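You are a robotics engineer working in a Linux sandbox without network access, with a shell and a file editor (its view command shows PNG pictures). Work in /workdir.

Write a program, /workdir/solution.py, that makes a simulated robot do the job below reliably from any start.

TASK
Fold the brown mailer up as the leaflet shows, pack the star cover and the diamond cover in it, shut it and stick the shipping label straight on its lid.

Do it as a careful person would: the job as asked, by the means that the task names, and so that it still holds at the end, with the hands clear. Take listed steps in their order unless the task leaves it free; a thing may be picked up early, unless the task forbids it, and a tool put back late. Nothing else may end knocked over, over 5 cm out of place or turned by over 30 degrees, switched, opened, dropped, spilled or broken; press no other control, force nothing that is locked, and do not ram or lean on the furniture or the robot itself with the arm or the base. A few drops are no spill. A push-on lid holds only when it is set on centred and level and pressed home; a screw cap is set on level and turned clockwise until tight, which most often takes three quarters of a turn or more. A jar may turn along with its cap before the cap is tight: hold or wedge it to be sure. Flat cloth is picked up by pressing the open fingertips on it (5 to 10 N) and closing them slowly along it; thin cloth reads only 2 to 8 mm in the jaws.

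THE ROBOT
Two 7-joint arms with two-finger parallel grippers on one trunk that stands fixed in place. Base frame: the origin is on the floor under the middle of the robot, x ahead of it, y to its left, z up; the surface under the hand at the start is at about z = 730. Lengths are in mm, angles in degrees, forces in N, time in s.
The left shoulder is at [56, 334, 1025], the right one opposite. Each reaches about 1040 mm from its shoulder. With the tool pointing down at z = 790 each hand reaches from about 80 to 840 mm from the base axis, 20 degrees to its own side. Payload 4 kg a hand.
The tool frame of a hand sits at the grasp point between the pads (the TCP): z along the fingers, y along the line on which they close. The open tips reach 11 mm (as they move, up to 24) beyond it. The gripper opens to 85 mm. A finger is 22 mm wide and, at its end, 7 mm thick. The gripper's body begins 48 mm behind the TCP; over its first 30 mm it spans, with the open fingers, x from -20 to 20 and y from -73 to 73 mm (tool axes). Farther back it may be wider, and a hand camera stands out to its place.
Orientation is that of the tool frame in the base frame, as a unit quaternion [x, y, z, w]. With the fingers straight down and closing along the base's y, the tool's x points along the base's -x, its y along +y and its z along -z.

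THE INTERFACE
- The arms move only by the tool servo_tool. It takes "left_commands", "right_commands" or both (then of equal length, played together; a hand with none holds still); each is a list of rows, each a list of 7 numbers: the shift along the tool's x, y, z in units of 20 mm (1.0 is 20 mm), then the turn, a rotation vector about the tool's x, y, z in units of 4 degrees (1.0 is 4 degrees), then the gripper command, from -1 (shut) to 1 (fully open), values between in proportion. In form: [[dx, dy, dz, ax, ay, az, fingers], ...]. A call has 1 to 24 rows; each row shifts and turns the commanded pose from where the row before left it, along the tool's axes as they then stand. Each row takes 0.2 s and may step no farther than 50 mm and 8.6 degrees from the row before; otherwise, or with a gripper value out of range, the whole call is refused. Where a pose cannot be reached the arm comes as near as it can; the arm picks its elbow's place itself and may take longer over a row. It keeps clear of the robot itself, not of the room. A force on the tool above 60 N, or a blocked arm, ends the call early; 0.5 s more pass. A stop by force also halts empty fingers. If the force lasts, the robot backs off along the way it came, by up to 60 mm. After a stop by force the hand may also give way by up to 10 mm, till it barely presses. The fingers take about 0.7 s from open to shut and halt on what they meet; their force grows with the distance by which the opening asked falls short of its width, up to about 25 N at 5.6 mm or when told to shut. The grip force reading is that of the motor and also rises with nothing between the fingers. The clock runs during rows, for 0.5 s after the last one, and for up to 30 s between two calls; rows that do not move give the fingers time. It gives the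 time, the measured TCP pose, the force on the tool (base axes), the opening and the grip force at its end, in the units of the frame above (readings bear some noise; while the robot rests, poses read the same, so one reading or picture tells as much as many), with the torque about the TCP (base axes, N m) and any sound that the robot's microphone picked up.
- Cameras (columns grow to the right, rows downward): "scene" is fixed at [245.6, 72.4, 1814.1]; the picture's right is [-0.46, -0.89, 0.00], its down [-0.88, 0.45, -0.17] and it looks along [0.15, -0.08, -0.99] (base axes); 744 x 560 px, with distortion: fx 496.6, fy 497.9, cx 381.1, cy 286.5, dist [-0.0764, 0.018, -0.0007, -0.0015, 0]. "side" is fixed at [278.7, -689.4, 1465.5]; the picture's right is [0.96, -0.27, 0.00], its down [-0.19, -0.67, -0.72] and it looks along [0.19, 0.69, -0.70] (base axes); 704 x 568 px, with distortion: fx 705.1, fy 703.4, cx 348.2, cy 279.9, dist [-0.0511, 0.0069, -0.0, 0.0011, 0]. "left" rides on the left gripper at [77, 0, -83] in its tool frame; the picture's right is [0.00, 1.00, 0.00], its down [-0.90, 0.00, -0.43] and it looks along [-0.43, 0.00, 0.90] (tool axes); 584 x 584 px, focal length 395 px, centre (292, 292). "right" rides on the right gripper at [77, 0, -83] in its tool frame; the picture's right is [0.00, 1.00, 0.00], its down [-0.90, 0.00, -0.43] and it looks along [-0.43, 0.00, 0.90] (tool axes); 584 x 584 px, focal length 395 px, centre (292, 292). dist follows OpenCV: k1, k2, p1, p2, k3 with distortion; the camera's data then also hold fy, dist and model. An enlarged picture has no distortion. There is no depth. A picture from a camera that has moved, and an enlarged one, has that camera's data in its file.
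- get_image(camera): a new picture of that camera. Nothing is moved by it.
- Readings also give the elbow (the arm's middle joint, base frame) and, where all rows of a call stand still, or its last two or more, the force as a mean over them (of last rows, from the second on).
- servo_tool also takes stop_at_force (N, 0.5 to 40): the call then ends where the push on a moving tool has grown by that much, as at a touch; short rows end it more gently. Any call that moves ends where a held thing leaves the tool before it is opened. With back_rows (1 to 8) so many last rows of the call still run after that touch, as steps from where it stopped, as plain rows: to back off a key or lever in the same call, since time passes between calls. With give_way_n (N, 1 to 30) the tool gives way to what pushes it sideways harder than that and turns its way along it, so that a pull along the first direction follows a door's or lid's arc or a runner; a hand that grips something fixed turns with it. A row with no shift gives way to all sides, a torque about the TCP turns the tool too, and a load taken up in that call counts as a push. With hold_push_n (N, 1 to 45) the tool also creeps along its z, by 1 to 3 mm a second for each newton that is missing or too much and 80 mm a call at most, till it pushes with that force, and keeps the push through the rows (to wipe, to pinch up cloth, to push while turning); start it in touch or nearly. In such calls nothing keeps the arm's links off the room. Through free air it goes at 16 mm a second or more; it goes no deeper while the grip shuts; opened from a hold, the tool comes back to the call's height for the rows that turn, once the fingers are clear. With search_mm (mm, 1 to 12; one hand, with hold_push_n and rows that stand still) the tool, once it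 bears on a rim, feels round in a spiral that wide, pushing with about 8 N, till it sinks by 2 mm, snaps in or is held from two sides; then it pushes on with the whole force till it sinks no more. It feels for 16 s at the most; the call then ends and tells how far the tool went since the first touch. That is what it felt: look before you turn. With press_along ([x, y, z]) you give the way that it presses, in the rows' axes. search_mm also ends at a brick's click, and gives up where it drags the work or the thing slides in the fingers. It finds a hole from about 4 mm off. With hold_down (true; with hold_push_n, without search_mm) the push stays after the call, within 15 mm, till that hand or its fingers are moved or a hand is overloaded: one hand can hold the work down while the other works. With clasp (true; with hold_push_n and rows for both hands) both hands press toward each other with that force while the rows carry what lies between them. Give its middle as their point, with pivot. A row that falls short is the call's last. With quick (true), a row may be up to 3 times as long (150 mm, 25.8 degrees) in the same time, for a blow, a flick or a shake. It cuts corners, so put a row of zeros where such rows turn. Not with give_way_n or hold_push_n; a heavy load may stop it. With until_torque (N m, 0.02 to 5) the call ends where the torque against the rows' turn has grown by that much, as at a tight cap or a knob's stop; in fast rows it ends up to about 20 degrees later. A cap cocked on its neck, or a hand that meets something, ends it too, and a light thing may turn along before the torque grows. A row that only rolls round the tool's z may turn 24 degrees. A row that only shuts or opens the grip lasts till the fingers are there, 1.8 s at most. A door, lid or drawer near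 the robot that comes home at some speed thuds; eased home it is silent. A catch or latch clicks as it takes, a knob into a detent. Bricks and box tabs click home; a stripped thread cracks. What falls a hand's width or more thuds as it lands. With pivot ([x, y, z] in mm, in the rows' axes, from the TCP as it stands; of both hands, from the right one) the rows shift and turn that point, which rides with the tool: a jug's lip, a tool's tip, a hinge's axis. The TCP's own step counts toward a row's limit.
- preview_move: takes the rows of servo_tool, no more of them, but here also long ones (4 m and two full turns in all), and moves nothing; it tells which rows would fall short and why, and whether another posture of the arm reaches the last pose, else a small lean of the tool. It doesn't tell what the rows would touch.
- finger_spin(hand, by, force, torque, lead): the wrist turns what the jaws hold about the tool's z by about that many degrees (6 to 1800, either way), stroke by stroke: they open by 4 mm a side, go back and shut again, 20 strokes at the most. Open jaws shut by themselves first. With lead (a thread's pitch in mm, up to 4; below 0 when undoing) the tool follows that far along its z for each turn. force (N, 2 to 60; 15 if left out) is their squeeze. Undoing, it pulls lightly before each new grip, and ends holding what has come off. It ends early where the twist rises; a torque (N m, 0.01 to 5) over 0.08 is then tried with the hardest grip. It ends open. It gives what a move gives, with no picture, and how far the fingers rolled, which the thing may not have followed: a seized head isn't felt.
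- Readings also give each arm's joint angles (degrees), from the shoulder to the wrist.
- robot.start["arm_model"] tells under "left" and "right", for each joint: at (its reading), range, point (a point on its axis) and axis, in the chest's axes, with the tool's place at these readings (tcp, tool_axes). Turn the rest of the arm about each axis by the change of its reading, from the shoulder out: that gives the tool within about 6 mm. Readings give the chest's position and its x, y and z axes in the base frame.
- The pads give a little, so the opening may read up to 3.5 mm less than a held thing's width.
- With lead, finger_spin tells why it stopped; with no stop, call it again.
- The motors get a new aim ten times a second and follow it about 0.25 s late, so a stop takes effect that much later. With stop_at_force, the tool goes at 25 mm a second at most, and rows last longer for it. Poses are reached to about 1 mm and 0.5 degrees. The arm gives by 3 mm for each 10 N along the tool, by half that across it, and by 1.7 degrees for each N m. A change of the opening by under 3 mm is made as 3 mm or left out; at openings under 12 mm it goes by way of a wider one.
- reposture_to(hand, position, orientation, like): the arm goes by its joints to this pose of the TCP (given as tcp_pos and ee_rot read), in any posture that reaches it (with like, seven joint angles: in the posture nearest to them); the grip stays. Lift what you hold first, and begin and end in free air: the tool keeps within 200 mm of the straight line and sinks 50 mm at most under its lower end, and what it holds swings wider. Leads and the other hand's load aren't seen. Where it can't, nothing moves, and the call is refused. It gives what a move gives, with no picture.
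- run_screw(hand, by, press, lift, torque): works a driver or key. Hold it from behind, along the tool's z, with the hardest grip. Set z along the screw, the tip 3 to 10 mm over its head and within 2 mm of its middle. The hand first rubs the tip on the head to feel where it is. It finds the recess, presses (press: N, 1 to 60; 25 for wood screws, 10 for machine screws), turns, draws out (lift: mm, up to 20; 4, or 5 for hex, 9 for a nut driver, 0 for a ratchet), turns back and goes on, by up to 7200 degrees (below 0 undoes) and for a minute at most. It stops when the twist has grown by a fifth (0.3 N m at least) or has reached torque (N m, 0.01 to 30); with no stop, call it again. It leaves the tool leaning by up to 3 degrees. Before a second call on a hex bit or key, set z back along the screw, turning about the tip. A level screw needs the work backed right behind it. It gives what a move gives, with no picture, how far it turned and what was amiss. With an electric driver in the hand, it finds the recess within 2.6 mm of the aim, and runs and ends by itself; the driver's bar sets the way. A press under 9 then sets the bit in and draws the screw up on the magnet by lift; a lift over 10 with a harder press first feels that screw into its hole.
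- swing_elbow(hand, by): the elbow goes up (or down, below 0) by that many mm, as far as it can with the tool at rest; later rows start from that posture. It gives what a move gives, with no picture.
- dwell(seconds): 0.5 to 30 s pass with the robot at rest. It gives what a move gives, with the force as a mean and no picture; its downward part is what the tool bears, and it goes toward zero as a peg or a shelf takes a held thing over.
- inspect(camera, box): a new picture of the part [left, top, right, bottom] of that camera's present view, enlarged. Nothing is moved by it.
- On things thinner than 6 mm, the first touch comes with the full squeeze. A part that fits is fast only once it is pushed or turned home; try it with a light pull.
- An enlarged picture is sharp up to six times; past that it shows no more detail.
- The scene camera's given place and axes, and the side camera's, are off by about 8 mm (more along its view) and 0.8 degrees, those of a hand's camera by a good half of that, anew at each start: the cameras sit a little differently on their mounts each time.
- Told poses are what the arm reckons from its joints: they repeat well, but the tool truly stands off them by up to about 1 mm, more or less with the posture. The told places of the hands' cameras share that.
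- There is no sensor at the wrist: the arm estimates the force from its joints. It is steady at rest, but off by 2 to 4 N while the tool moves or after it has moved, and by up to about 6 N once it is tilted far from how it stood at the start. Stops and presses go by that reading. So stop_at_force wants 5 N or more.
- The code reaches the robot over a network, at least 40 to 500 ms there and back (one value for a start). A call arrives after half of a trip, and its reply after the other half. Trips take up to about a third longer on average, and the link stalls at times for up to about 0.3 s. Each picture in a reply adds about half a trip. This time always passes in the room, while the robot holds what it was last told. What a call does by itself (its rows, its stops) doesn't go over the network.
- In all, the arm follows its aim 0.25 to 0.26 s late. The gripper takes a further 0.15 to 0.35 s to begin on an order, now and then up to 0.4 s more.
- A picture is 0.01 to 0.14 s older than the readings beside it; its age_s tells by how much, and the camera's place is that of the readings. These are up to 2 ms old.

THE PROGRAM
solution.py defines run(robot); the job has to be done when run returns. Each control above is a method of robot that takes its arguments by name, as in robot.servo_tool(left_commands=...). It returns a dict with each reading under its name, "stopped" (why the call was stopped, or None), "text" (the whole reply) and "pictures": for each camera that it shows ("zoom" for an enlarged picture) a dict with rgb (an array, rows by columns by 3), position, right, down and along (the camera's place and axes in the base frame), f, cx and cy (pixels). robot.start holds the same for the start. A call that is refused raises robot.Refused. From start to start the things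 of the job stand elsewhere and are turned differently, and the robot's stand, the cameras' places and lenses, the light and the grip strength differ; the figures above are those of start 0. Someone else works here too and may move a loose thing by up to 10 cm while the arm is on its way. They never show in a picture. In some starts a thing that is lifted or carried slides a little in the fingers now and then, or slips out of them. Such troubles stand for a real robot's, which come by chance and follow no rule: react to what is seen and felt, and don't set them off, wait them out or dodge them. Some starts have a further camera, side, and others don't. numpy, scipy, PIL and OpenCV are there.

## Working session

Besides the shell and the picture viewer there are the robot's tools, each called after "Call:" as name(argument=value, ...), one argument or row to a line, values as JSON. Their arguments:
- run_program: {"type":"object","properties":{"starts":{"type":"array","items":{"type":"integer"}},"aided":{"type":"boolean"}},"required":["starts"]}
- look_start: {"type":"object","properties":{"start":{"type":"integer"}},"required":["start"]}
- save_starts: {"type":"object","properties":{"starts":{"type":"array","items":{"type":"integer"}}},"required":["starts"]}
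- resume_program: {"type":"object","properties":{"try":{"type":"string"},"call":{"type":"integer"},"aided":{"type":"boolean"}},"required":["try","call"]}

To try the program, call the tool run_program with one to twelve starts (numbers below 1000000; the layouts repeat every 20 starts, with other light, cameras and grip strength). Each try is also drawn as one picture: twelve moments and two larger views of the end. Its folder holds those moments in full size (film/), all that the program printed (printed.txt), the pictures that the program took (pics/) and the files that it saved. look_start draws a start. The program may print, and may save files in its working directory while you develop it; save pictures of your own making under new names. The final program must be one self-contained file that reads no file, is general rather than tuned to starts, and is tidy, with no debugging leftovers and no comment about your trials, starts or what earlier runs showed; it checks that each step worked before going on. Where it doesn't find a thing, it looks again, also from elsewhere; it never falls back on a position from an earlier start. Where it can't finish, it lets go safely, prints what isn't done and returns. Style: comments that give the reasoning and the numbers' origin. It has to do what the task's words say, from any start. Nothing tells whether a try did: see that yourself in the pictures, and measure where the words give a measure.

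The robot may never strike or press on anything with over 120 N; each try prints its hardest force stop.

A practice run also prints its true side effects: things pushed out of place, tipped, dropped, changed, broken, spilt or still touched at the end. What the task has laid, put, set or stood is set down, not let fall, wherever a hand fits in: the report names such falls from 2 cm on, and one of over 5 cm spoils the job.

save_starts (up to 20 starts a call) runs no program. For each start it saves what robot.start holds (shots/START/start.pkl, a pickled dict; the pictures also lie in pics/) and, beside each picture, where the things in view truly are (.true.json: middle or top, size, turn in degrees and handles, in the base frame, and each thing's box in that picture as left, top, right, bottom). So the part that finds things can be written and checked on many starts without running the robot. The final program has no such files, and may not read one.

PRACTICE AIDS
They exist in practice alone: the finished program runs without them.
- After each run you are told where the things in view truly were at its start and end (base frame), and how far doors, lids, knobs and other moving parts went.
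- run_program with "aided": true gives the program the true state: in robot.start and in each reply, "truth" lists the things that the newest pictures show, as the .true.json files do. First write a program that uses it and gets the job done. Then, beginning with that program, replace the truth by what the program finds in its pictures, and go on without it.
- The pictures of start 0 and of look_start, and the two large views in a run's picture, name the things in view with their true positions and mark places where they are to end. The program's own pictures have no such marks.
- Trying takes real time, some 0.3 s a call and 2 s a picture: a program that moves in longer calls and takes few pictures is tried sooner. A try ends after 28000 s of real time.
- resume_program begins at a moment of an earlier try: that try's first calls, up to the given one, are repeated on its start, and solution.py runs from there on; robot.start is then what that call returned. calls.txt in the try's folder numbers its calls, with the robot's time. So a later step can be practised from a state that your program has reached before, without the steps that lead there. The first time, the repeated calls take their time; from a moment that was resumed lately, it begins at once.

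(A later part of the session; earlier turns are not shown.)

```bash
cd /workdir/dev; cat b_vision.py b_bench.py
```

```text
# ---------------------------------------------------------------- seeing
# Things are told apart by log colour ratios, taken against the white board,
# which shade and colour cast leave alone. In redness, log(R/G), the card has
# +0.16, the table and sunlit board up to +0.05 and the covers' blue under -0.2.
# In yellowness, log(G/B), the table has +0.2. A "field" is a picture that is
# positive on a thing, negative beside it and NaN where that cannot be told.

CARD_REDNESS, BLUE_REDNESS, TABLE_YELLOWNESS = 0.09, -0.08, 0.11
DARK = np.log(0.5)                       # grippers and feeder, against the board's brightness
CELL = 4.0                               # mm a cell in the plan views that are searched

# How far the cameras' given places (mm) and axes (degrees) may be off.
MOUNT_SPREAD = {"scene": [8, 8, 12, 0.8, 0.8, 0.8], "left": [4, 4, 6, 0.5, 0.5, 0.5],
                "right": [4, 4, 6, 0.5, 0.5, 0.5]}

Fit = namedtuple("Fit", "values doubt agreement")
Sighting = namedtuple("Sighting", "place folds agreement")


def sample(image, pixels):
    """Values of a picture at an (n, m, 2) array of pixels, NaN outside it."""
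    return cv2.remap(image, pixels.astype(np.float32), None, cv2.INTER_LINEAR,
                     borderMode=cv2.BORDER_CONSTANT, borderValue=(np.nan,) * 4)


def robot_balls(reading):
    """Balls (centre, radius) that enclose both arms and their fingers."""
    for hand in HANDS:
        tcp, axes = tool_pose(reading, hand)
        grip = min(reading[hand + "_gripper_width"], OPEN)
        elbow, wrist = reading[hand + "_elbow"], tcp - 300 * axes[:, 2]
        limbs = [([56, -SIDE[hand] * 334, 1025], elbow, 65), (elbow, wrist, 60),
                 (wrist, tcp - 160 * axes[:, 2], 55)]
        limbs += [(tcp + axes @ [0, side * (grip / 2 + 5), tip_reach(grip) - 6],
                   tcp + axes @ [0, side * (grip / 2 + 14), -25], 16) for side in (-1, 1)]
        for begin, end, radius in limbs:
            for centre in np.linspace(begin, end, 10):
                yield centre, radius


class View:
    """One picture with its camera. `mount` is the shared correction of that camera's pose."""

    def __init__(self, camera, reply, reading, mount):
        picture = reply["pictures"].get("zoom") or reply["pictures"][camera]
        self.camera, self.mount = camera, mount
        self.carrier = tool_pose(reading, camera)[1] if camera in HANDS else np.eye(3)
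        self.position = np.array(picture["position"], float)
        self.axes = np.column_stack([picture[name] for name in ("right", "down", "along")])
        self.focal = np.array([picture["f"], picture.get("fy", picture["f"])])
        self.centre = np.array([picture["cx"], picture["cy"]]) - 0.5
        rgb = np.ascontiguousarray(picture["rgb"])
        if picture.get("dist") is not None:
            matrix = np.column_stack([np.diag([*self.focal, 0])[:, :2], [*self.centre, 1]])
            rgb = cv2.undistort(rgb, matrix, np.array(picture["dist"], float))
        # The offset of 8 keeps the grain in dark parts from looking like colour.
        red, green, blue = np.log(cv2.GaussianBlur(rgb.astype(np.float32), (0, 0), 1.0) + 8).transpose(2, 0, 1)
        self.colours = np.dstack([red - green, green - blue, green])
        self.ignored = np.zeros(red.shape, np.uint8)
        for centre, radius in robot_balls(reading):
            pixel, depth = self.project(centre)
            if depth > 1.5 * radius:
                cv2.circle(self.ignored, tuple(map(int, pixel)), int(self.focal[0] * radius / depth), 1, -1)

    def project(self, points, nudge=0.0):
        """Pixels and depths of points in the base frame."""
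        shift, swing = (self.mount + nudge).reshape(2, 3) @ self.carrier.T
        seen = (points - self.position - shift) @ (from_turn_vector(swing) @ self.axes)
        return self.centre + self.focal * seen[..., :2] / np.maximum(seen[..., 2:], 10.0), seen[..., 2]

    def plan(self, image, grid):
        """The picture as seen from above, on a grid of points."""
        pixels, depth = self.project(grid)
        return sample(image, np.where(depth[..., None] > 10, pixels, -9))

    def ignore_before(self, left, right):
        """Leave out what is seen on the robot's side of a line."""
        rows, columns = np.indices(self.ignored.shape) - self.centre[::-1, None, None]
        normal = np.cross(right - self.position, left - self.position) @ self.axes
        self.ignored |= columns * normal[0] + rows * normal[1] + self.focal[0] * normal[2] < 0

    def _field(self, values, unknown):
        unknown = cv2.dilate(self.ignored | unknown, np.ones((5, 5), np.uint8))
        return np.where(unknown > 0, np.nan, values).astype(np.float32)

    def card(self):
        redness, _, brightness = self.colours.transpose(2, 0, 1)
        return self._field(redness - CARD_REDNESS,
                           (redness < BLUE_REDNESS) | (brightness < DARK) & (redness < CARD_REDNESS / 2))

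    def board(self):
        redness, yellowness, brightness = self.colours.transpose(2, 0, 1)
        return self._field(TABLE_YELLOWNESS - yellowness, (abs(redness) > CARD_REDNESS) | (brightness < DARK))

    def blue(self):
        return self._field(BLUE_REDNESS - self.colours[..., 0], self.colours[..., 2] < 2 * DARK)

    def bright(self):
        return self._field(self.colours[..., 2] - DARK / 2, False)


def plan_grid(middle, half_x, half_y, cell=CELL):
    """Level points round a middle; rows run along y and columns along x."""
    x, y = np.meshgrid(np.arange(-half_x, half_x + 1, cell), np.arange(-half_y, half_y + 1, cell))
    return middle + np.dstack([x, y, 0 * x])


def silhouette(view, solids):
    """The solids' mask in a view, and for each solid the corners on its outline."""
    mask, outlines = np.zeros(view.ignored.shape, np.uint8), []
    for solid in solids:
        pixels = view.project(solid)[0].astype(np.float32)
        outlines.append(cv2.convexHull(pixels, returnPoints=False)[:, 0])
        cv2.fillConvexPoly(mask, np.int32(np.round(16 * pixels[outlines[-1]])), 1, shift=4)
    return mask.astype(np.float32), outlines


def search(view, field, shape, grid, yaws, rim=0):
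    """The place on a grid where a shape covers most of a field, and that share of the shape.

    `rim` cells round the shape count the other way, so that it has to end where the field does.
    """
    evidence = np.nan_to_num(np.sign(view.plan(field, grid)))
    middle = grid.mean(axis=(0, 1))
    extent = np.linalg.norm(np.vstack(shape(Place(middle, 0))) - middle, axis=1).max()
    half = int(1.3 * extent / CELL) + rim
    evidence = np.pad(evidence, half)
    patch = plan_grid(middle, half * CELL, half * CELL)
    found = []
    for yaw in yaws:
        inside = np.nan_to_num(view.plan(silhouette(view, shape(Place(middle, yaw)))[0], patch))
        template = 2 * inside - cv2.dilate(inside, np.ones((2 * rim + 1,) * 2, np.uint8))
        _, score, _, (column, row) = cv2.minMaxLoc(cv2.matchTemplate(evidence, template, cv2.TM_CCORR))
        found.append((Place(grid[row, column], yaw), score / max(inside.sum(), 1.0)))
    return max(found, key=lambda pair: pair[1])


def outline_points(view, solids, spacing=5.0):
    """Points along the solids' common outline, as weights of the corners, with outward normals."""
    mask, outlines = silhouette(view, solids)
    corners = np.vstack(solids)
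    pixels, depth = view.project(corners)
    blends, normals, first = [np.zeros((0, len(corners)))], [np.zeros((0, 2))], 0
    for solid, outline in zip(solids, outlines):
        for a, b in zip(first + outline, first + np.roll(outline, -1)):
            run = pixels[b] - pixels[a]
            count = int(np.hypot(*run) * min(depth[a], depth[b]) / view.focal[0] / spacing)
            if count > 0 and min(depth[a], depth[b]) > 25:
                blend = np.zeros((count, len(corners)))
                blend[:, b] = (np.arange(count) + 0.5) / count
                blend[:, a] = 1 - blend[:, b]
                blends.append(blend)
                normals.append(np.tile(unit([run[1], -run[0]]), (count, 1)))
        first += len(solid)
    blend, normal = np.vstack(blends), np.vstack(normals)
    if not len(blend):
        return blend, normal
    beyond = view.project(blend @ corners)[0][:, None] + normal[:, None] * np.array([[2.0], [5.0]])
    free = (sample(mask, beyond) < 0.5).all(axis=1)
    return blend[free], normal[free]


def edge_offsets(field, pixels, normal, reach):
    """Pixels from each point along its normal to the nearest edge of a field.

    NaN means that the point is hidden, infinity that there is no edge within reach.
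    """
    steps = np.arange(-reach, reach + 1.0)
    profile = sample(field, pixels[:, None] + normal[:, None] * steps[:, None])
    inner, outer = profile[:, :-1], profile[:, 1:]
    edges = np.where((inner > 0) & (outer <= 0), steps[:-1] + inner / np.maximum(inner - outer, 1e-6), np.inf)
    nearest = edges[np.arange(len(edges)), abs(edges).argmin(axis=1)]
    return np.where(np.isnan(profile[:, reach - 2:reach + 3]).any(axis=1), np.nan, nearest)


def fit_outline(shape, start, spread, fields, calibrate=False, widths=(12, 9, 6, 4, 3, 2, 1.5, 1.5)):
    """Fit the values of shape(values) so that its outline lies on the edges of (view, field) pairs.

    Robust least squares whose tolerance narrows through `widths` (mm); `spread`
    says how far each value may be from its start. With `calibrate`, the
    cameras' mounts are fitted too. `agreement` is the share of the visible
    outline that ends within 2.5 mm of an edge.
    """
    count = len(start)
    mounts = {view.camera: view.mount for view, _ in fields if calibrate}
    column = {camera: count + 6 * index for index, camera in enumerate(mounts)}
    values = np.concatenate([start, *mounts.values()]).astype(float)
    expected = np.concatenate([start, np.zeros(6 * len(mounts))])
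    firmness = np.concatenate([spread, *(MOUNT_SPREAD[camera] for camera in mounts)]) ** -2.0
    for width in widths:
        solids = shape(values[:count])
        corners = np.vstack(solids)
        nudged = [np.vstack(shape(values[:count] + 0.1 * step)) for step in np.eye(count)]
        matrix, pull, misses = np.diag(firmness), firmness * (expected - values), [[np.inf]]
        for view, field in fields:
            blend, normal = outline_points(view, solids)
            if not len(blend):
                continue
            pixels, depth = view.project(blend @ corners)
            scale = depth / view.focal[0]
            miss = scale * edge_offsets(field, pixels, normal, int(3 * width / np.median(scale)) + 2)
            misses.append(miss[~np.isnan(miss)])
            shifted = {index: view.project(blend @ other)[0] for index, other in enumerate(nudged)}
            if calibrate:
                for index, step in enumerate(np.eye(6)):
                    shifted[column[view.camera] + index] = view.project(blend @ corners, 0.1 * step)[0]
            slopes = np.zeros((len(miss), len(values)))
            for index, other in shifted.items():
                slopes[:, index] = scale * ((other - pixels) * normal).sum(axis=1) / 0.1
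            slopes, miss = slopes[np.isfinite(miss)], miss[np.isfinite(miss)]
            weighted = slopes.T / (width * (1 + (miss / width) ** 2)) ** 2
            matrix, pull = matrix + weighted @ slopes, pull + weighted @ miss
        values += np.linalg.solve(matrix, pull)
        for camera, mount in mounts.items():
            mount[:] = values[column[camera]:][:6]
    doubt = np.sqrt(np.diag(np.linalg.inv(matrix)))
    return Fit(values[:count], doubt[:count], np.mean(abs(np.concatenate(misses)) < 2.5))


def fit_flat(solid, guess, fields, **options):
    """Fit x, y and yaw of a rigid thing; None unless its outline is clearly seen."""
    def place(values):
        return Place([*values[:2], guess.origin[2]], values[2])

    fit = fit_outline(lambda values: [place(values).put(solid)], [*guess.origin[:2], guess.yaw],
                      [20, 20, 10], fields, **options)
    return place(fit.values) if fit.agreement > 0.4 and max(fit.doubt) < 1.5 else None


def fit_mailer(place, folds, fields, **options):
    """Fit the mailer's place and its creases, except those known to be flat (0) or locked (90)."""
    loose = [name for name, angle in folds.items() if angle not in (0, 90)]

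    def state(values):
        return Place([*values[:2], BOARD_TOP], values[2]), {**folds, **dict(zip(loose, values[3:]))}

    start = [*place.origin[:2], place.yaw] + [folds[name] for name in loose]
    fit = fit_outline(lambda values: mailer_solids(*state(values)), start,
                      [20, 20, 10] + [4] * len(loose), fields, **options)
    return Sighting(*state(fit.values), fit.agreement if max(fit.doubt[:3]) < 1.5 else 0.0)


def scan_crease(place, folds, name, fields):
    """The angle of one crease at which the mailer covers the card in the pictures best."""
    evidence = [np.nan_to_num(np.sign(field)) * (view.project(place.origin)[1] / view.focal[0]) ** 2
                for view, field in fields]

    def score(angle):
        solids = mailer_solids(place, {**folds, name: angle})
        area = sum((silhouette(view, solids)[0] * signs).sum() for (view, _), signs in zip(fields, evidence))
        # A panel seen against other card adds no area; then the expected angle wins.
        return area - 6.0 * abs(angle - folds[name])

    lowest = -45 if name == "lid" else 5
    return max([folds[name], *range(lowest, 100, 10)], key=score)


def find_covers(view, grid):
    """The covers in a view: each is a tan paper band with a blue pattern at both ends."""
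    blue = grid[view.plan(view.blue(), grid) > 0]
    count, patches = cv2.connectedComponents(np.uint8(view.plan(view.card(), grid) > 0))
    cell_area = np.sum((grid[0, 1] - grid[0, 0]) ** 2)
    for patch in range(1, count):
        band = grid[patches == patch]
        # The band is 36 by 54 mm, and more where its side shows.
        if not 1300 < len(band) * cell_area < 3500:
            continue
        places = [Place(band.mean(axis=0), yaw) for yaw in range(0, 180, 3)]
        cloth = max((blue[(abs(place.local(blue)) < [COVER_U + 5, COVER_V + 8, 1]).all(axis=1)]
                     for place in places), key=len)
        middle, size, yaw = cv2.minAreaRect(np.float32(np.vstack([cloth, band])[:, :2]))
        if len(cloth) * cell_area > 1500 and max(size) > 2 * COVER_V - 15:
            yaw += 90 * (size[0] > size[1])
            yield Place([*middle, BOARD_TOP], yaw % 180 - 180)


class Eyes:
    """Takes pictures and keeps what is known of each camera: its mount and its white."""

    def __init__(self, hands):
        self.hands = hands
        self.mounts = {camera: np.zeros(6) for camera in MOUNT_SPREAD}
        self.whites = {}
        self.overview = None
        # Until the board is found, it is taken to fill most of the hands' common reach.
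        self.ground = plan_grid([520, 0, BOARD_TOP], 220, 400)
        self.brink = None

    def _view(self, camera, reply):
        view = View(camera, reply, self.hands.reading, self.mounts[camera])
        if camera not in self.whites:
            # The board is brighter than what lies on it, and less coloured than the table.
            seen = view.plan(np.where(view.ignored[..., None] > 0, np.nan, view.colours), self.ground)
            seen = seen[~np.isnan(seen[..., 0])]
            if len(seen) < 500:
                seen = view.colours.reshape(-1, 3)
            seen = seen[np.argsort(seen[:, 2])[len(seen) // 2:]]
            self.whites[camera] = np.median(seen[seen[:, 1] <= np.median(seen[:, 1])], axis=0)
        view.colours -= self.whites[camera]
        if self.brink:
            # The floor that shows past the table's edge has the colour of card.
            view.ignore_before(*self.brink)
        return view

    def look(self, camera):
        view = self._view(camera, self.hands.call("get_image", camera=camera))
        if camera == "scene":
            self.overview = view
        return view

    def zoom(self, points, margin):
        """The scene camera's enlarged picture of some points and a margin (mm) round them."""
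        pixels, depth = self.overview.project(np.asarray(points))
        margin *= self.overview.focal[0] / depth.mean()
        size = np.array(self.overview.ignored.shape[::-1])
        low = np.clip(pixels.min(axis=0) - margin, 0, size - 40)
        high = np.clip(pixels.max(axis=0) + margin, low + 40, size)
        return self._view("scene", self.hands.call("inspect", camera="scene", box=[*map(int, low), *map(int, high)]))


# ---------------------------------------------------------------- keeping track

EASY_POSTURE = (-41, 37, -77, 83, 36, 88, 145)      # elbow up and out, the hand pointing down


def leaning(box, hand, lean, camera=(0, -1, 0)):
    """Tool axes with the wrist leaning out to the hand's own side."""
    return box.tool((-SIDE[hand] * sin(lean), 0, -cos(lean)), camera)


def rest_pose(hand):
    """High before its own shoulder, where an arm leaves the scene camera a free view."""
    return Pose(np.array([480.0, -SIDE[hand] * 320.0, 1030.0]), DOWN, OPEN, FAST)


class Bench:
    """The hands, the cameras, and what is known of the board and the mailer on it."""

    def __init__(self, robot):
        self.hands = Hands(robot)
        self.eyes = Eyes(self.hands)
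        self.board = self.box = None
        self.folds = dict.fromkeys(PANELS, 0)
        self.covers_packed = 0

    def lookout(self, hand, farther=0.0):
        """Beside the mailer and clear of it, with the hand's camera on it."""
        square = Place(self.box.origin, self.board.yaw)
        return tips_at(square.point(SIDE[hand] * (230 + farther / 4), 0, 150 + farther),
                       leaning(square, hand, 58 - farther / 5, UP), self.hands.told[hand].grip)

    def survey(self):
        """Find the board and the blank, and learn the cameras' mounts from the blank's outline."""
        for hand in HANDS:
            self.hands.reposture(hand, rest_pose(hand), EASY_POSTURE)
        scene = self.eyes.look("scene")
        self.board = search(scene, scene.board(), lambda place: [place.put(BOARD)],
                            plan_grid([540, 0, BOARD_TOP], 420, 700), range(-120, -59, 3), rim=5)[0]
        self.eyes.ground = plan_grid(self.board.origin, BOARD_V, BOARD_U)
        self.box = self._search(scene)
        square = Place(self.box.origin, self.board.yaw)
        views = [scene]
        # Three different rolls of each hand tell its camera's offset from the blank's.
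        for (u, v, w), lean, camera in (((150, -40, 170), 0, (0, -1, 0)), ((150, 60, 170), 0, (0, 1, 0)),
                                        ((170, 0, 130), 45, UP)):
            self.hands.move(**{hand: [tips_at(square.point(SIDE[hand] * u, v, w),
                                              leaning(square, hand, lean, camera), SHUT)] for hand in HANDS})
            views += [self.eyes.look(hand) for hand in HANDS]
        self.hands.move(**{hand: [self.lookout(hand)] for hand in HANDS})
        views += self._views()
        blank = fit_mailer(self.box, self.folds, [(view, view.card()) for view in views],
                           calibrate=True, widths=(20, 16, 12, 9, 6, 4, 3, 2, 1.5, 1.5))
        board = fit_flat(BOARD, self.board, [(view, view.board()) for view in views])
        if blank.agreement < 0.8 or board is None:
            for mount in self.eyes.mounts.values():
                mount[:] = 0
            raise Trouble("the pictures do not agree on where the blank and the board lie")
        self.board, self.box = board, blank.place
        self.eyes.brink = [board.point(u, -BOARD_V, 0) for u in (-BOARD_U, BOARD_U)]

    def _views(self):
        outline = np.vstack(mailer_solids(self.box, self.folds))
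        return [self.eyes.zoom(outline, 50), *map(self.eyes.look, HANDS)]

    def _search(self, scene):
        # Once a wall is up, the mailer has been squared to the board and is not far from that.
        yaws = self.box.yaw + np.arange(-45, 46, 5) if any(self.folds.values()) else range(0, 360, 5)
        return search(scene, scene.card(), lambda place: mailer_solids(place, self.folds),
                      self.eyes.ground, yaws, rim=3)[0]

    def track(self, doubtful=()):
        """Look for the mailer where it should be. Creases in `doubtful` may stand at any angle."""
        fields = [(view, view.card()) for view in self._views()]
        seen = fit_mailer(self.box, self.folds, fields)
        if doubtful:
            for name in doubtful:
                seen.folds[name] = scan_crease(seen.place, seen.folds, name, fields)
            seen = fit_mailer(seen.place, seen.folds, fields)
        if seen.agreement > 0.55:
            self.box, self.folds = seen.place, seen.folds
        return seen.agreement > 0.55

    def stand_back(self, doubtful=(), carrying=None):
        """Take the free hands clear and find the mailer, if need be anywhere on the board."""
        free = [hand for hand in HANDS if hand != carrying]
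        for farther in (0, 0, 40, 80):
            self.hands.move(**{hand: [self.lookout(hand, farther)] for hand in free})
            for hand in free:
                self.hands.restart(hand)
                if self.hands.reading[hand + "_joint angles"][5] < 0:
                    # The wrist has bent through straight; that way round it would soon meet its stops.
                    self.hands.move(**{hand: [self.lookout(hand, 140)]})
                    self.hands.reposture(hand, rest_pose(hand), EASY_POSTURE)
                    self.hands.move(**{hand: [self.lookout(hand, 140), self.lookout(hand, farther)]})
            if self.track(doubtful):
                return
            self.box = self._search(self.eyes.look("scene"))
        raise Trouble("the mailer is not to be seen")

    def approach(self, carrying=None, **hovers):
        """Take hands to hover(box) and make sure there that the mailer has not been moved meanwhile."""
        for _ in range(3):
            before = self.box
            self.hands.move(**{hand: [hover(before)] for hand, hover in hovers.items()})
            if self.track() and self.box.gap(before) < 15:
                return self.box
            self.stand_back(carrying=carrying)
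        raise Trouble("the mailer is not where it was seen")

    def on_board(self, x, u=-14.0, farthest=300.0):
        """The free place for the mailer that is nearest to a distance x from the robot.

        It lies from 90 mm to `farthest` behind the board's near edge. Sideways
        the flat blank has 14 mm of play between covers and feeder; unless told
        otherwise it goes left, which keeps the right hand off the feeder.
        """
        edge = self.board.shifted(np.clip(u, -14, 14), -BOARD_V)
        return edge.shifted(0, np.clip(x - edge.origin[0], 90, farthest))
```

```bash
cd /workdir/dev; sed -n 1,330p c_steps.py
```

```text
# ---------------------------------------------------------------- front and back wall
# A crease springs back to about 0.6 of the angle that it was bent to, and gets
# there only when it is held for some seconds; it does not resist unfolding. So
# every panel is bent far past upright and is never pushed outward afterwards.
# The mailer is so light that one hand has to hold it while the other works.
# Paths are given in the mailer's own axes, for the fingertips.

# Where the mailer is worked on (x of its middle). Hands that lean toward the
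# robot need it far enough for their elbows, hands that lean away need it near.
FRONT_WALL_X, SIDES_X, LID_X = 440.0, 505.0, 485.0


def wall_axes(angle):
    """Crease point, way up and inward normal of the front wall."""
    return (np.array([0.0, -HALF_V, CARD / 2]), np.array([0.0, -cos(angle), sin(angle)]),
            np.array([0.0, sin(angle), cos(angle)]))


def finger_at(point, axes, grip, toward, step=SLOW, face=0.0):
    """The pose that puts the tip of one finger, the one lying `toward`, on a point.

    face = 0 means the edge of its pad, face = 1 the edge of its back.
    """
    across = np.sign(axes[:, 1] @ toward) * (grip / 2 + face * FINGER_THICKNESS)
    return tips_at(point, axes, grip, step, (0.0, across))


def slide_blank(hands, blank, goal):
    """Press both hands on the flat blank and slide it to another place."""
    hub, radius = np.array([0.0, 25.0, CARD]), 120.0
    swing = wrap(goal.yaw - blank.yaw)
    paths = {}
    for hand in HANDS:
        track = []
        for part in np.linspace(0, 1, int(abs(swing) // 6) + 2):
            pair = Place((1 - part) * blank.point(*hub) + part * goal.point(*hub),
                         -90.0 + (part - 0.5) * swing)
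            axes = pair.tool((0, 0, -1), (-SIDE[hand] * sin(35), -cos(35), 0))
            # The arm gives about 0.4 mm a newton, so 3.5 mm too deep is a press of 9 N.
            track.append(tips_at(pair.point(SIDE[hand] * radius, 0, -3.5), axes, SHUT, SLOW))
        paths[hand] = [moved(track[0], 60 * UP, FAST), moved(track[0], 12 * UP, FAST), track[0],
                       *track, track[-1], moved(track[-1], 12 * UP), moved(track[-1], 60 * UP, FAST)]
    hands.move(**paths)


def overhang_blank(bench):
    """Square the blank and let its front wall stick out 13 mm over the board's edge."""
    goal = bench.board.shifted(0, HALF_V + WALL - 13 - BOARD_V)
    for _ in range(9):
        swing, (u, v, _) = wrap(goal.yaw - bench.box.yaw), goal.local(bench.box.origin)
        if abs(swing) < 2.5 and abs(u) < 12 and abs(v) < 5:
            return
        if abs(swing) > 25:
            # Only in the board's middle can the blank turn between the covers and the feeder.
            aim = Place(bench.board.point(6, -10, 0), bench.box.yaw + np.clip(swing, -65, 65)).shifted(0, -45)
        else:
            # The blank lags a little behind the fingers.
            aim = goal.shifted(*np.clip([-u / 5, -v / 5], -7, 7))
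        slide_blank(bench.hands, bench.box, aim)
        bench.stand_back()
    raise Trouble("the blank does not slide to the board's edge")


def wall_pinch(box, angle, grip=SHUT, step=SLOW, out=0.0):
    """The right hand's pose that holds the front wall while it stands at an angle."""
    crease, up, _ = wall_axes(angle)
    return tips_at(box.point(*(crease + [-25, 0, 0] + (28 + out) * up)), box.tool(-up, (-1, 0, 0)), grip, step)


def wall_swing(box, begin, end, press=0.0):
    return [moved(wall_pinch(box, angle), -press * UP)
            for angle in np.linspace(begin, end, int(abs(end - begin) // 7) + 2)[1:]]


def check_pinch(hands, hand, what, layers=1):
    """One layer of card reads 3 mm in the jaws, a double wall with its ears 9.5 mm."""
    if not -2.3 < hands.width(hand) - layers * CARD < 4:
        raise Trouble(f"{what} is not in the {hand} hand's fingers")


def raise_front_wall(bench):
    """The left hand pins the floor; a pad of the right one lifts the wall's edge, then it pinches."""
    def pin(box, height, step=FAST):
        return tips_at(box.point(-80, 24, CARD + height), leaning(box, "left", 35, (1, 0, 0)), 50, step,
                       (-FINGER_HALF_WIDTH, 0))

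    def pad(box, radius, angle, step):
        crease, up, inward = wall_axes(angle)
        spot = crease + [-25, 0, 0] + radius * up - inward * CARD / 2
        return finger_at(box.point(*spot), box.tool((0, sin(15), -cos(15)), (-1, 0, 0)), 64,
                         box.way(0, -1, 0), step)

    def beyond_edge(box, height, step=FAST):
        return moved(pad(box, WALL + 9, -4.2, step), height * UP)

    hands = bench.hands
    box = bench.approach(left=lambda box: pin(box, 70), right=lambda box: beyond_edge(box, 80))
    hands.move(left=[pin(box, 15), pin(box, -10, SLOW)], right=[beyond_edge(box, 20), beyond_edge(box, 0, SLOW)])
    hands.move(right=[pad(box, *row) for row in ((61, -5, CREEP), (57.5, -2, 2), (57, 5, CREEP), (56, 15, CREEP),
                                                 (55, 28, 6), (54, 42, 8), (51, 58, SLOW), (46, 75, SLOW))])
    hands.move(right=[wall_pinch(box, 75, 20, 6), wall_pinch(box, 75)])
    hands.move(left=[pin(box, 15, SLOW), pin(box.shifted(-100, 40), 90)])
    check_pinch(hands, "right", "the front wall")


def take_front_wall(bench):
    angle = bench.folds["front wall"]
    box = bench.approach(right=lambda box: wall_pinch(box, angle, 34, FAST, 80))
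    bench.hands.move(right=[wall_pinch(box, angle, 34, FAST, 50), wall_pinch(box, angle, 34, 25)])
    bench.hands.grip("right", SHUT)
    check_pinch(bench.hands, "right", "the front wall")


def floor_pin(box, hand, out, step=SLOW, wide=False):
    """Both open fingertips on the floor, the wrist leaning over the front wall, clear of the lid."""
    axes = box.tool((0, sin(28), -cos(28)), (0, -1, 0))
    u, v, grip = (0, -20, OPEN) if wide else (SIDE[hand] * 28, -14, 54)
    pose = tips_at(box.point(u, v, CARD), axes, grip, step, (FINGER_HALF_WIDTH, 0))
    return moved(pose, out * (UP if out < 0 else box.way(0, -0.3, 1)))


def lever(box, u, v, w, behind=22, above=18, step=SLOW):
    """The left hand's shut fingers as a nearly level bar, the wrist so many degrees behind and above."""
    axes = box.tool((cos(above) * cos(behind), -cos(above) * sin(behind), -sin(above)), UP)
    return tips_at(box.point(u, v, w), axes, SHUT, step)


def fold_walls(bench):
    """Leaflet, picture 2. The back wall has no free edge, so the blank is lifted to get under it."""
    hands = bench.hands
    if bench.folds["front wall"] < 50:
        overhang_blank(bench)
        raise_front_wall(bench)
    else:
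        take_front_wall(bench)
    # 190 mm from the board's edge, the flat lid still stays short of the leaflet.
    near = bench.on_board(FRONT_WALL_X, u=14, farthest=190)
    box = bench.on_board(SIDES_X, farthest=190)
    hands.move(right=[wall_pinch(near, 75), *wall_swing(near, 75, 137, press=3)])
    bench.box, bench.folds["front wall"] = box, 82
    hands.move(left=[lever(box, -185, 125, 120, step=FAST), lever(box, -185, 125, 44, step=FAST)])
    hands.wait(6)
    high = wall_pinch(box.shifted(0, 0, 80), 68, step=20)
    hands.move(right=[*wall_swing(near, 137, 80), high._replace(axes=turn(box.way(0, 1, 0), 10) @ high.axes)])
    check_pinch(hands, "right", "the front wall")
    hands.move(left=[lever(box, -125, 116, 41, step=25), lever(box, -80, 112, 27, step=25)])
    hands.move(right=[wall_pinch(box, 98), *(moved(wall_pinch(box, angle), -3 * UP) for angle in (120, 128))],
               left=[lever(box, -80, 108, 50), lever(box, -80, 92, 60), lever(box, -80, 78, 62, 26)])
    hands.move(right=[wall_pinch(box, 105), wall_pinch(box, 82)],
               left=[lever(box, -80, 100, 45), lever(box, -80, 114, 27)])
    check_pinch(hands, "right", "the front wall")
    hands.grip("right", 40)
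    hands.move(right=[wall_pinch(box, 82, 40, FAST, 70)])
    # With the floor pinned, the lever bends the back wall to 140 degrees.
    hands.move(right=[floor_pin(box, "right", *row, wide=True) for row in ((100, FAST), (20, FAST), (-12, SLOW))])
    hands.move(left=[lever(box, *row) for row in ((-80, 95, 45), (-80, 68, 52, 30, 20), (-78, 44, 53, 35, 28),
                                                  (-72, 26, 46, 40, 38), (-70, 12, 34, 45, 46), (-70, 6, 22, 45, 50))])
    hands.wait(10)
    hands.move(left=[lever(box, *row) for row in ((-72, 22, 44, 42, 40), (-78, 44, 55, 35, 28), (-80, 75, 52, 30, 20),
                                                  (-90, 95, 48), (-190, 120, 48, 22, 18, FAST))])
    hands.move(right=[floor_pin(box, "right", *row, wide=True) for row in ((15, SLOW), (110, FAST))])


def front_hold(box, hand, angle, grip=SHUT, step=SLOW, out=0.0):
    """Pinching the front wall with the wrist far out to the hand's own side, out of the other's way."""
    crease, up, _ = wall_axes(angle)
    wrist = cos(50) * up + [SIDE[hand] * sin(50), 0, 0]
    return tips_at(box.point(*(crease + [SIDE[hand] * 30, 0, 0] + 43 * up + out * wrist)),
                   box.tool(-wrist, up), grip, step)


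@contextmanager
def held_at(bench, hand, x):
    """One hand takes the open mailer by its front wall, pulls it to its place and holds it there."""
    hands, angle = bench.hands, bench.folds["front wall"]
    box = bench.approach(**{hand: lambda box: front_hold(box.shifted(0, -15, 20), hand, angle, 30, FAST, 90)})
    hands.move(**{hand: [front_hold(box, hand, angle, 30, FAST, 60), front_hold(box, hand, angle, 30, 25)]})
    hands.grip(hand, SHUT)
    check_pinch(hands, hand, "the front wall")
    box = bench.box = bench.on_board(x)
    hands.move(**{hand: [front_hold(box, hand, angle), front_hold(box.shifted(0, 0, -2), hand, angle)]})
    yield box
    hands.move(**{hand: [front_hold(box, hand, angle), *[front_hold(box, hand, angle, 20)] * 3,
                         front_hold(box, hand, angle, 20, FAST, 80)]})


def bring_to(bench, x):
    if bench.box.gap(bench.on_board(x)) > 20:
        with held_at(bench, "right", x):
            pass
        bench.stand_back()


# ---------------------------------------------------------------- ears and sides

def fold_ears(bench, hand):
    """Leaflet, picture 3. Each ear is swept round its crease, then pinched to 160 degrees against its wall."""
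    bring_to(bench, SIDES_X)
    hands, holder = bench.hands, OTHER[hand]
    box = bench.approach(**{holder: lambda box: floor_pin(box, holder, 110, FAST)})
    hands.move(**{holder: [floor_pin(box, holder, 20, FAST), floor_pin(box, holder, -10)]})
    for end in (BACK, FRONT):
        def at(u, v, w, grip=SHUT, step=SLOW, lean=45):
            return tips_at(box.point(SIDE[hand] * u, end * v, w), leaning(box, hand, lean, UP), grip, step)

        hands.move(**{hand: [at(172, 105, 95, step=FAST), at(155, 105, 40, step=FAST),
                             at(142, 95, 24), at(140, 62, 24), at(132, 42, 24),
                             *(at(120, 33 + grip / 2, 22, grip) for grip in (0, 14, 24, 34, 44, 44)),
                             at(72, 53, 20, 44, lean=55)]})
        hands.move(**{hand: [at(72, 53, 20, 16, lean=55)] * 10})
        hands.move(**{hand: [*(at(72, 60.5 - grip / 2, 20, grip, lean=55) for grip in (20, 25, 30, 35, 40)),
                             at(112, 40, 44, 40, lean=55), at(175, 40, 90, 40, FAST)]})
    hands.move(**{holder: [floor_pin(box, holder, 15), floor_pin(box, holder, 110, FAST)]})


def hold_ears(bench, hand):
    """Pinch the tips of both ears of one side and pull them down, which sets both walls upright."""
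    def astride(box, height, grip, step):
        return tips_at(box.point(SIDE[hand] * 100, 7, 22 + height),
                       box.tool((0, sin(30), -cos(30)), (0, -1, 0)), SHUT, step)._replace(grip=grip)

    hands = bench.hands
    box = bench.approach(**{hand: lambda box: astride(box.shifted(0, -15), 90, 44, FAST)})
    hands.move(**{hand: [astride(box, 55, 44, FAST), astride(box, 0, 44, 25)]})
    hands.grip(hand, SHUT)
    check_pinch(hands, hand, "the pair of ears")
    hands.move(**{hand: [astride(box, -depth, SHUT, CREEP) for depth in (20, 20, 20, 13)]})
    return hands.told[hand]


def straddle(box, hand, grip, w, lean=35, step=SLOW, u=None):
    """Astride a side wall, the outer pad on the wall's outside, the wrist leaning to the front."""
    u = u or min(100.0, 105.5 - grip / 2)
    return tips_at(box.point(SIDE[hand] * u, 0.45 * lean, w),
                   box.tool((0, sin(lean), -cos(lean)), (0, -1, 0)), grip, step)


def hold_side(bench, hand):
    """Pinch a finished side wall and press it down; gives the pose before the press."""
    hands = bench.hands
    box = bench.approach(**{hand: lambda box: straddle(box.shifted(0, -20), hand, 34, 100, step=FAST, u=100)})
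    hands.move(**{hand: [straddle(box.shifted(0, -10), hand, 34, 75, step=25, u=100),
                         straddle(box, hand, 34, 32, step=25, u=100)]})
    hands.grip(hand, SHUT)
    check_pinch(hands, hand, "the side wall", layers=3)
    hands.move(**{hand: [straddle(box, hand, SHUT, 28)]})
    return straddle(box, hand, SHUT, 31)


def fold_side(bench, hand):
    """Leaflet, pictures 4 and 5. Raise a side flap, roll it over the ears and press its tabs home."""
    bring_to(bench, SIDES_X)
    hands, holder, side = bench.hands, OTHER[hand], SIDE[hand]
    other_side_done = bench.folds[holder + " outer wall"] > 70
    hold = (hold_side if other_side_done else hold_ears)(bench, holder)
    box, pressed = bench.box, hands.told[holder]

    def blade(u, w, step):
        return tips_at(box.point(side * u, 0, w), leaning(box, hand, 35, UP), SHUT, step)

    def upper_finger(u, w, lean, grip=38):
        return finger_at(box.point(side * u, 0, w), leaning(box, hand, lean), grip, box.way(-side, 0, 0))

    # Tipped by 19 degrees about its far edge, the mailer lets the fingers under the flap.
    edge, tip = box.point(-side * HALF_U, 0, 0), turn(box.way(0, -side, 0), 19)
    hands.move(**{holder: [Pose(edge + tip @ (hold.tcp - edge), tip @ hold.axes, SHUT, SLOW)],
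                  hand: [blade(268, 105, FAST)]})
    hands.move(**{hand: [blade(236, 50, 25), blade(208, 50, SLOW)]})
    hands.move(**{holder: [pressed._replace(step=SLOW)], hand: [blade(175, 70, SLOW)]})
    check_pinch(hands, holder, "the mailer", layers=3 if other_side_done else 1)
    hands.move(**{hand: [tips_at(box.point(side * 150, 0, 82), leaning(box, hand, 40), SHUT, SLOW),
                         upper_finger(135, 92, 40), upper_finger(105, 95, 40), upper_finger(84, 90, 40)]})
    hands.heard = ""
    # The jaws stay wide on the way down, or the inner wall's foot wedges on the floor.
    hands.move(**{hand: [upper_finger(70, 76, 30, 42), upper_finger(64, 60, 12, 42),
                         *(straddle(box, hand, *row, step=6) for row in (
                             (42, 51, 6), (37, 49, 12), (32, 46, 18), (27, 44, 24),
                             (23, 42, 30), (27, 34, 35), (30, 27, 35)))]})
    for _ in range(3):
        # A squeeze brings the tabs over their slots. They drop in when the palm
        # presses on the wall with some 40 N while the jaws ease off.
        hands.move(**{hand: [straddle(box, hand, grip, 26) for grip in (25, 20, 15, SHUT, SHUT, SHUT)]})
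        hands.move(**{hand: [straddle(box, hand, SHUT, 3, step=CREEP),
                             *(straddle(box, hand, 14, w) for w in (2, 1, 0, -1, -3, -5, 30))]})
        if "click" in hands.heard:
            break
    else:
        raise Trouble("its tabs did not click home")
    for each in (holder, hand):
        hands.grip(each, 30)
    hands.move(**{each: [moved(hands.told[each], box.axes @ [0, -15, 100], 25)] for each in HANDS})
    if not other_side_done:
        # Tipping has bent the far flap up a little.
        bench.folds[holder + " outer wall"] = 3


# ---------------------------------------------------------------- the lid

def forward(elevation):
    """A direction that points to the robot and so many degrees upward."""
    return np.array([0.0, -cos(elevation), sin(elevation)])


def flap_crease(u, opening):
    """A point on the lid's front crease; the lid's opening is 0 when shut and 90 when upright."""
    return np.array([u, HALF_V, CARD / 2 + WALL]) + LID * forward(opening)


def lid_opening(folds):
    return 180 - folds["back wall"] - folds["lid"]


def fold_wing(bench, hand):
    """Leaflet, picture 6. Turn a wing in by its corner, then pinch it to 160 degrees against the lid."""
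    hands, side = bench.hands, SIDE[hand]

    def corner(opening, fold, grip=SHUT, out=0.0, step=SLOW):
        along = forward(opening)
        across = cos(fold) * np.array([side, 0, 0]) + sin(fold) * forward(opening - 90)
        wrist = cos(40) * along + sin(40) * across
        spot = flap_crease(side * 92, opening) - 49 * along + 32 * across + out * wrist
        return tips_at(box.point(*spot), box.tool(-wrist, along), SHUT, step)._replace(grip=grip)

    def front_pad(u, v, grip=60, step=SLOW, w=0):
        """The front finger's pad at u beyond the crease and v before the upright lid."""
        return tips_at(box.point(side * (92 + u), HALF_V - v + grip / 2, 120 + w),
                       leaning(box, hand, 55, UP), grip, step)
```

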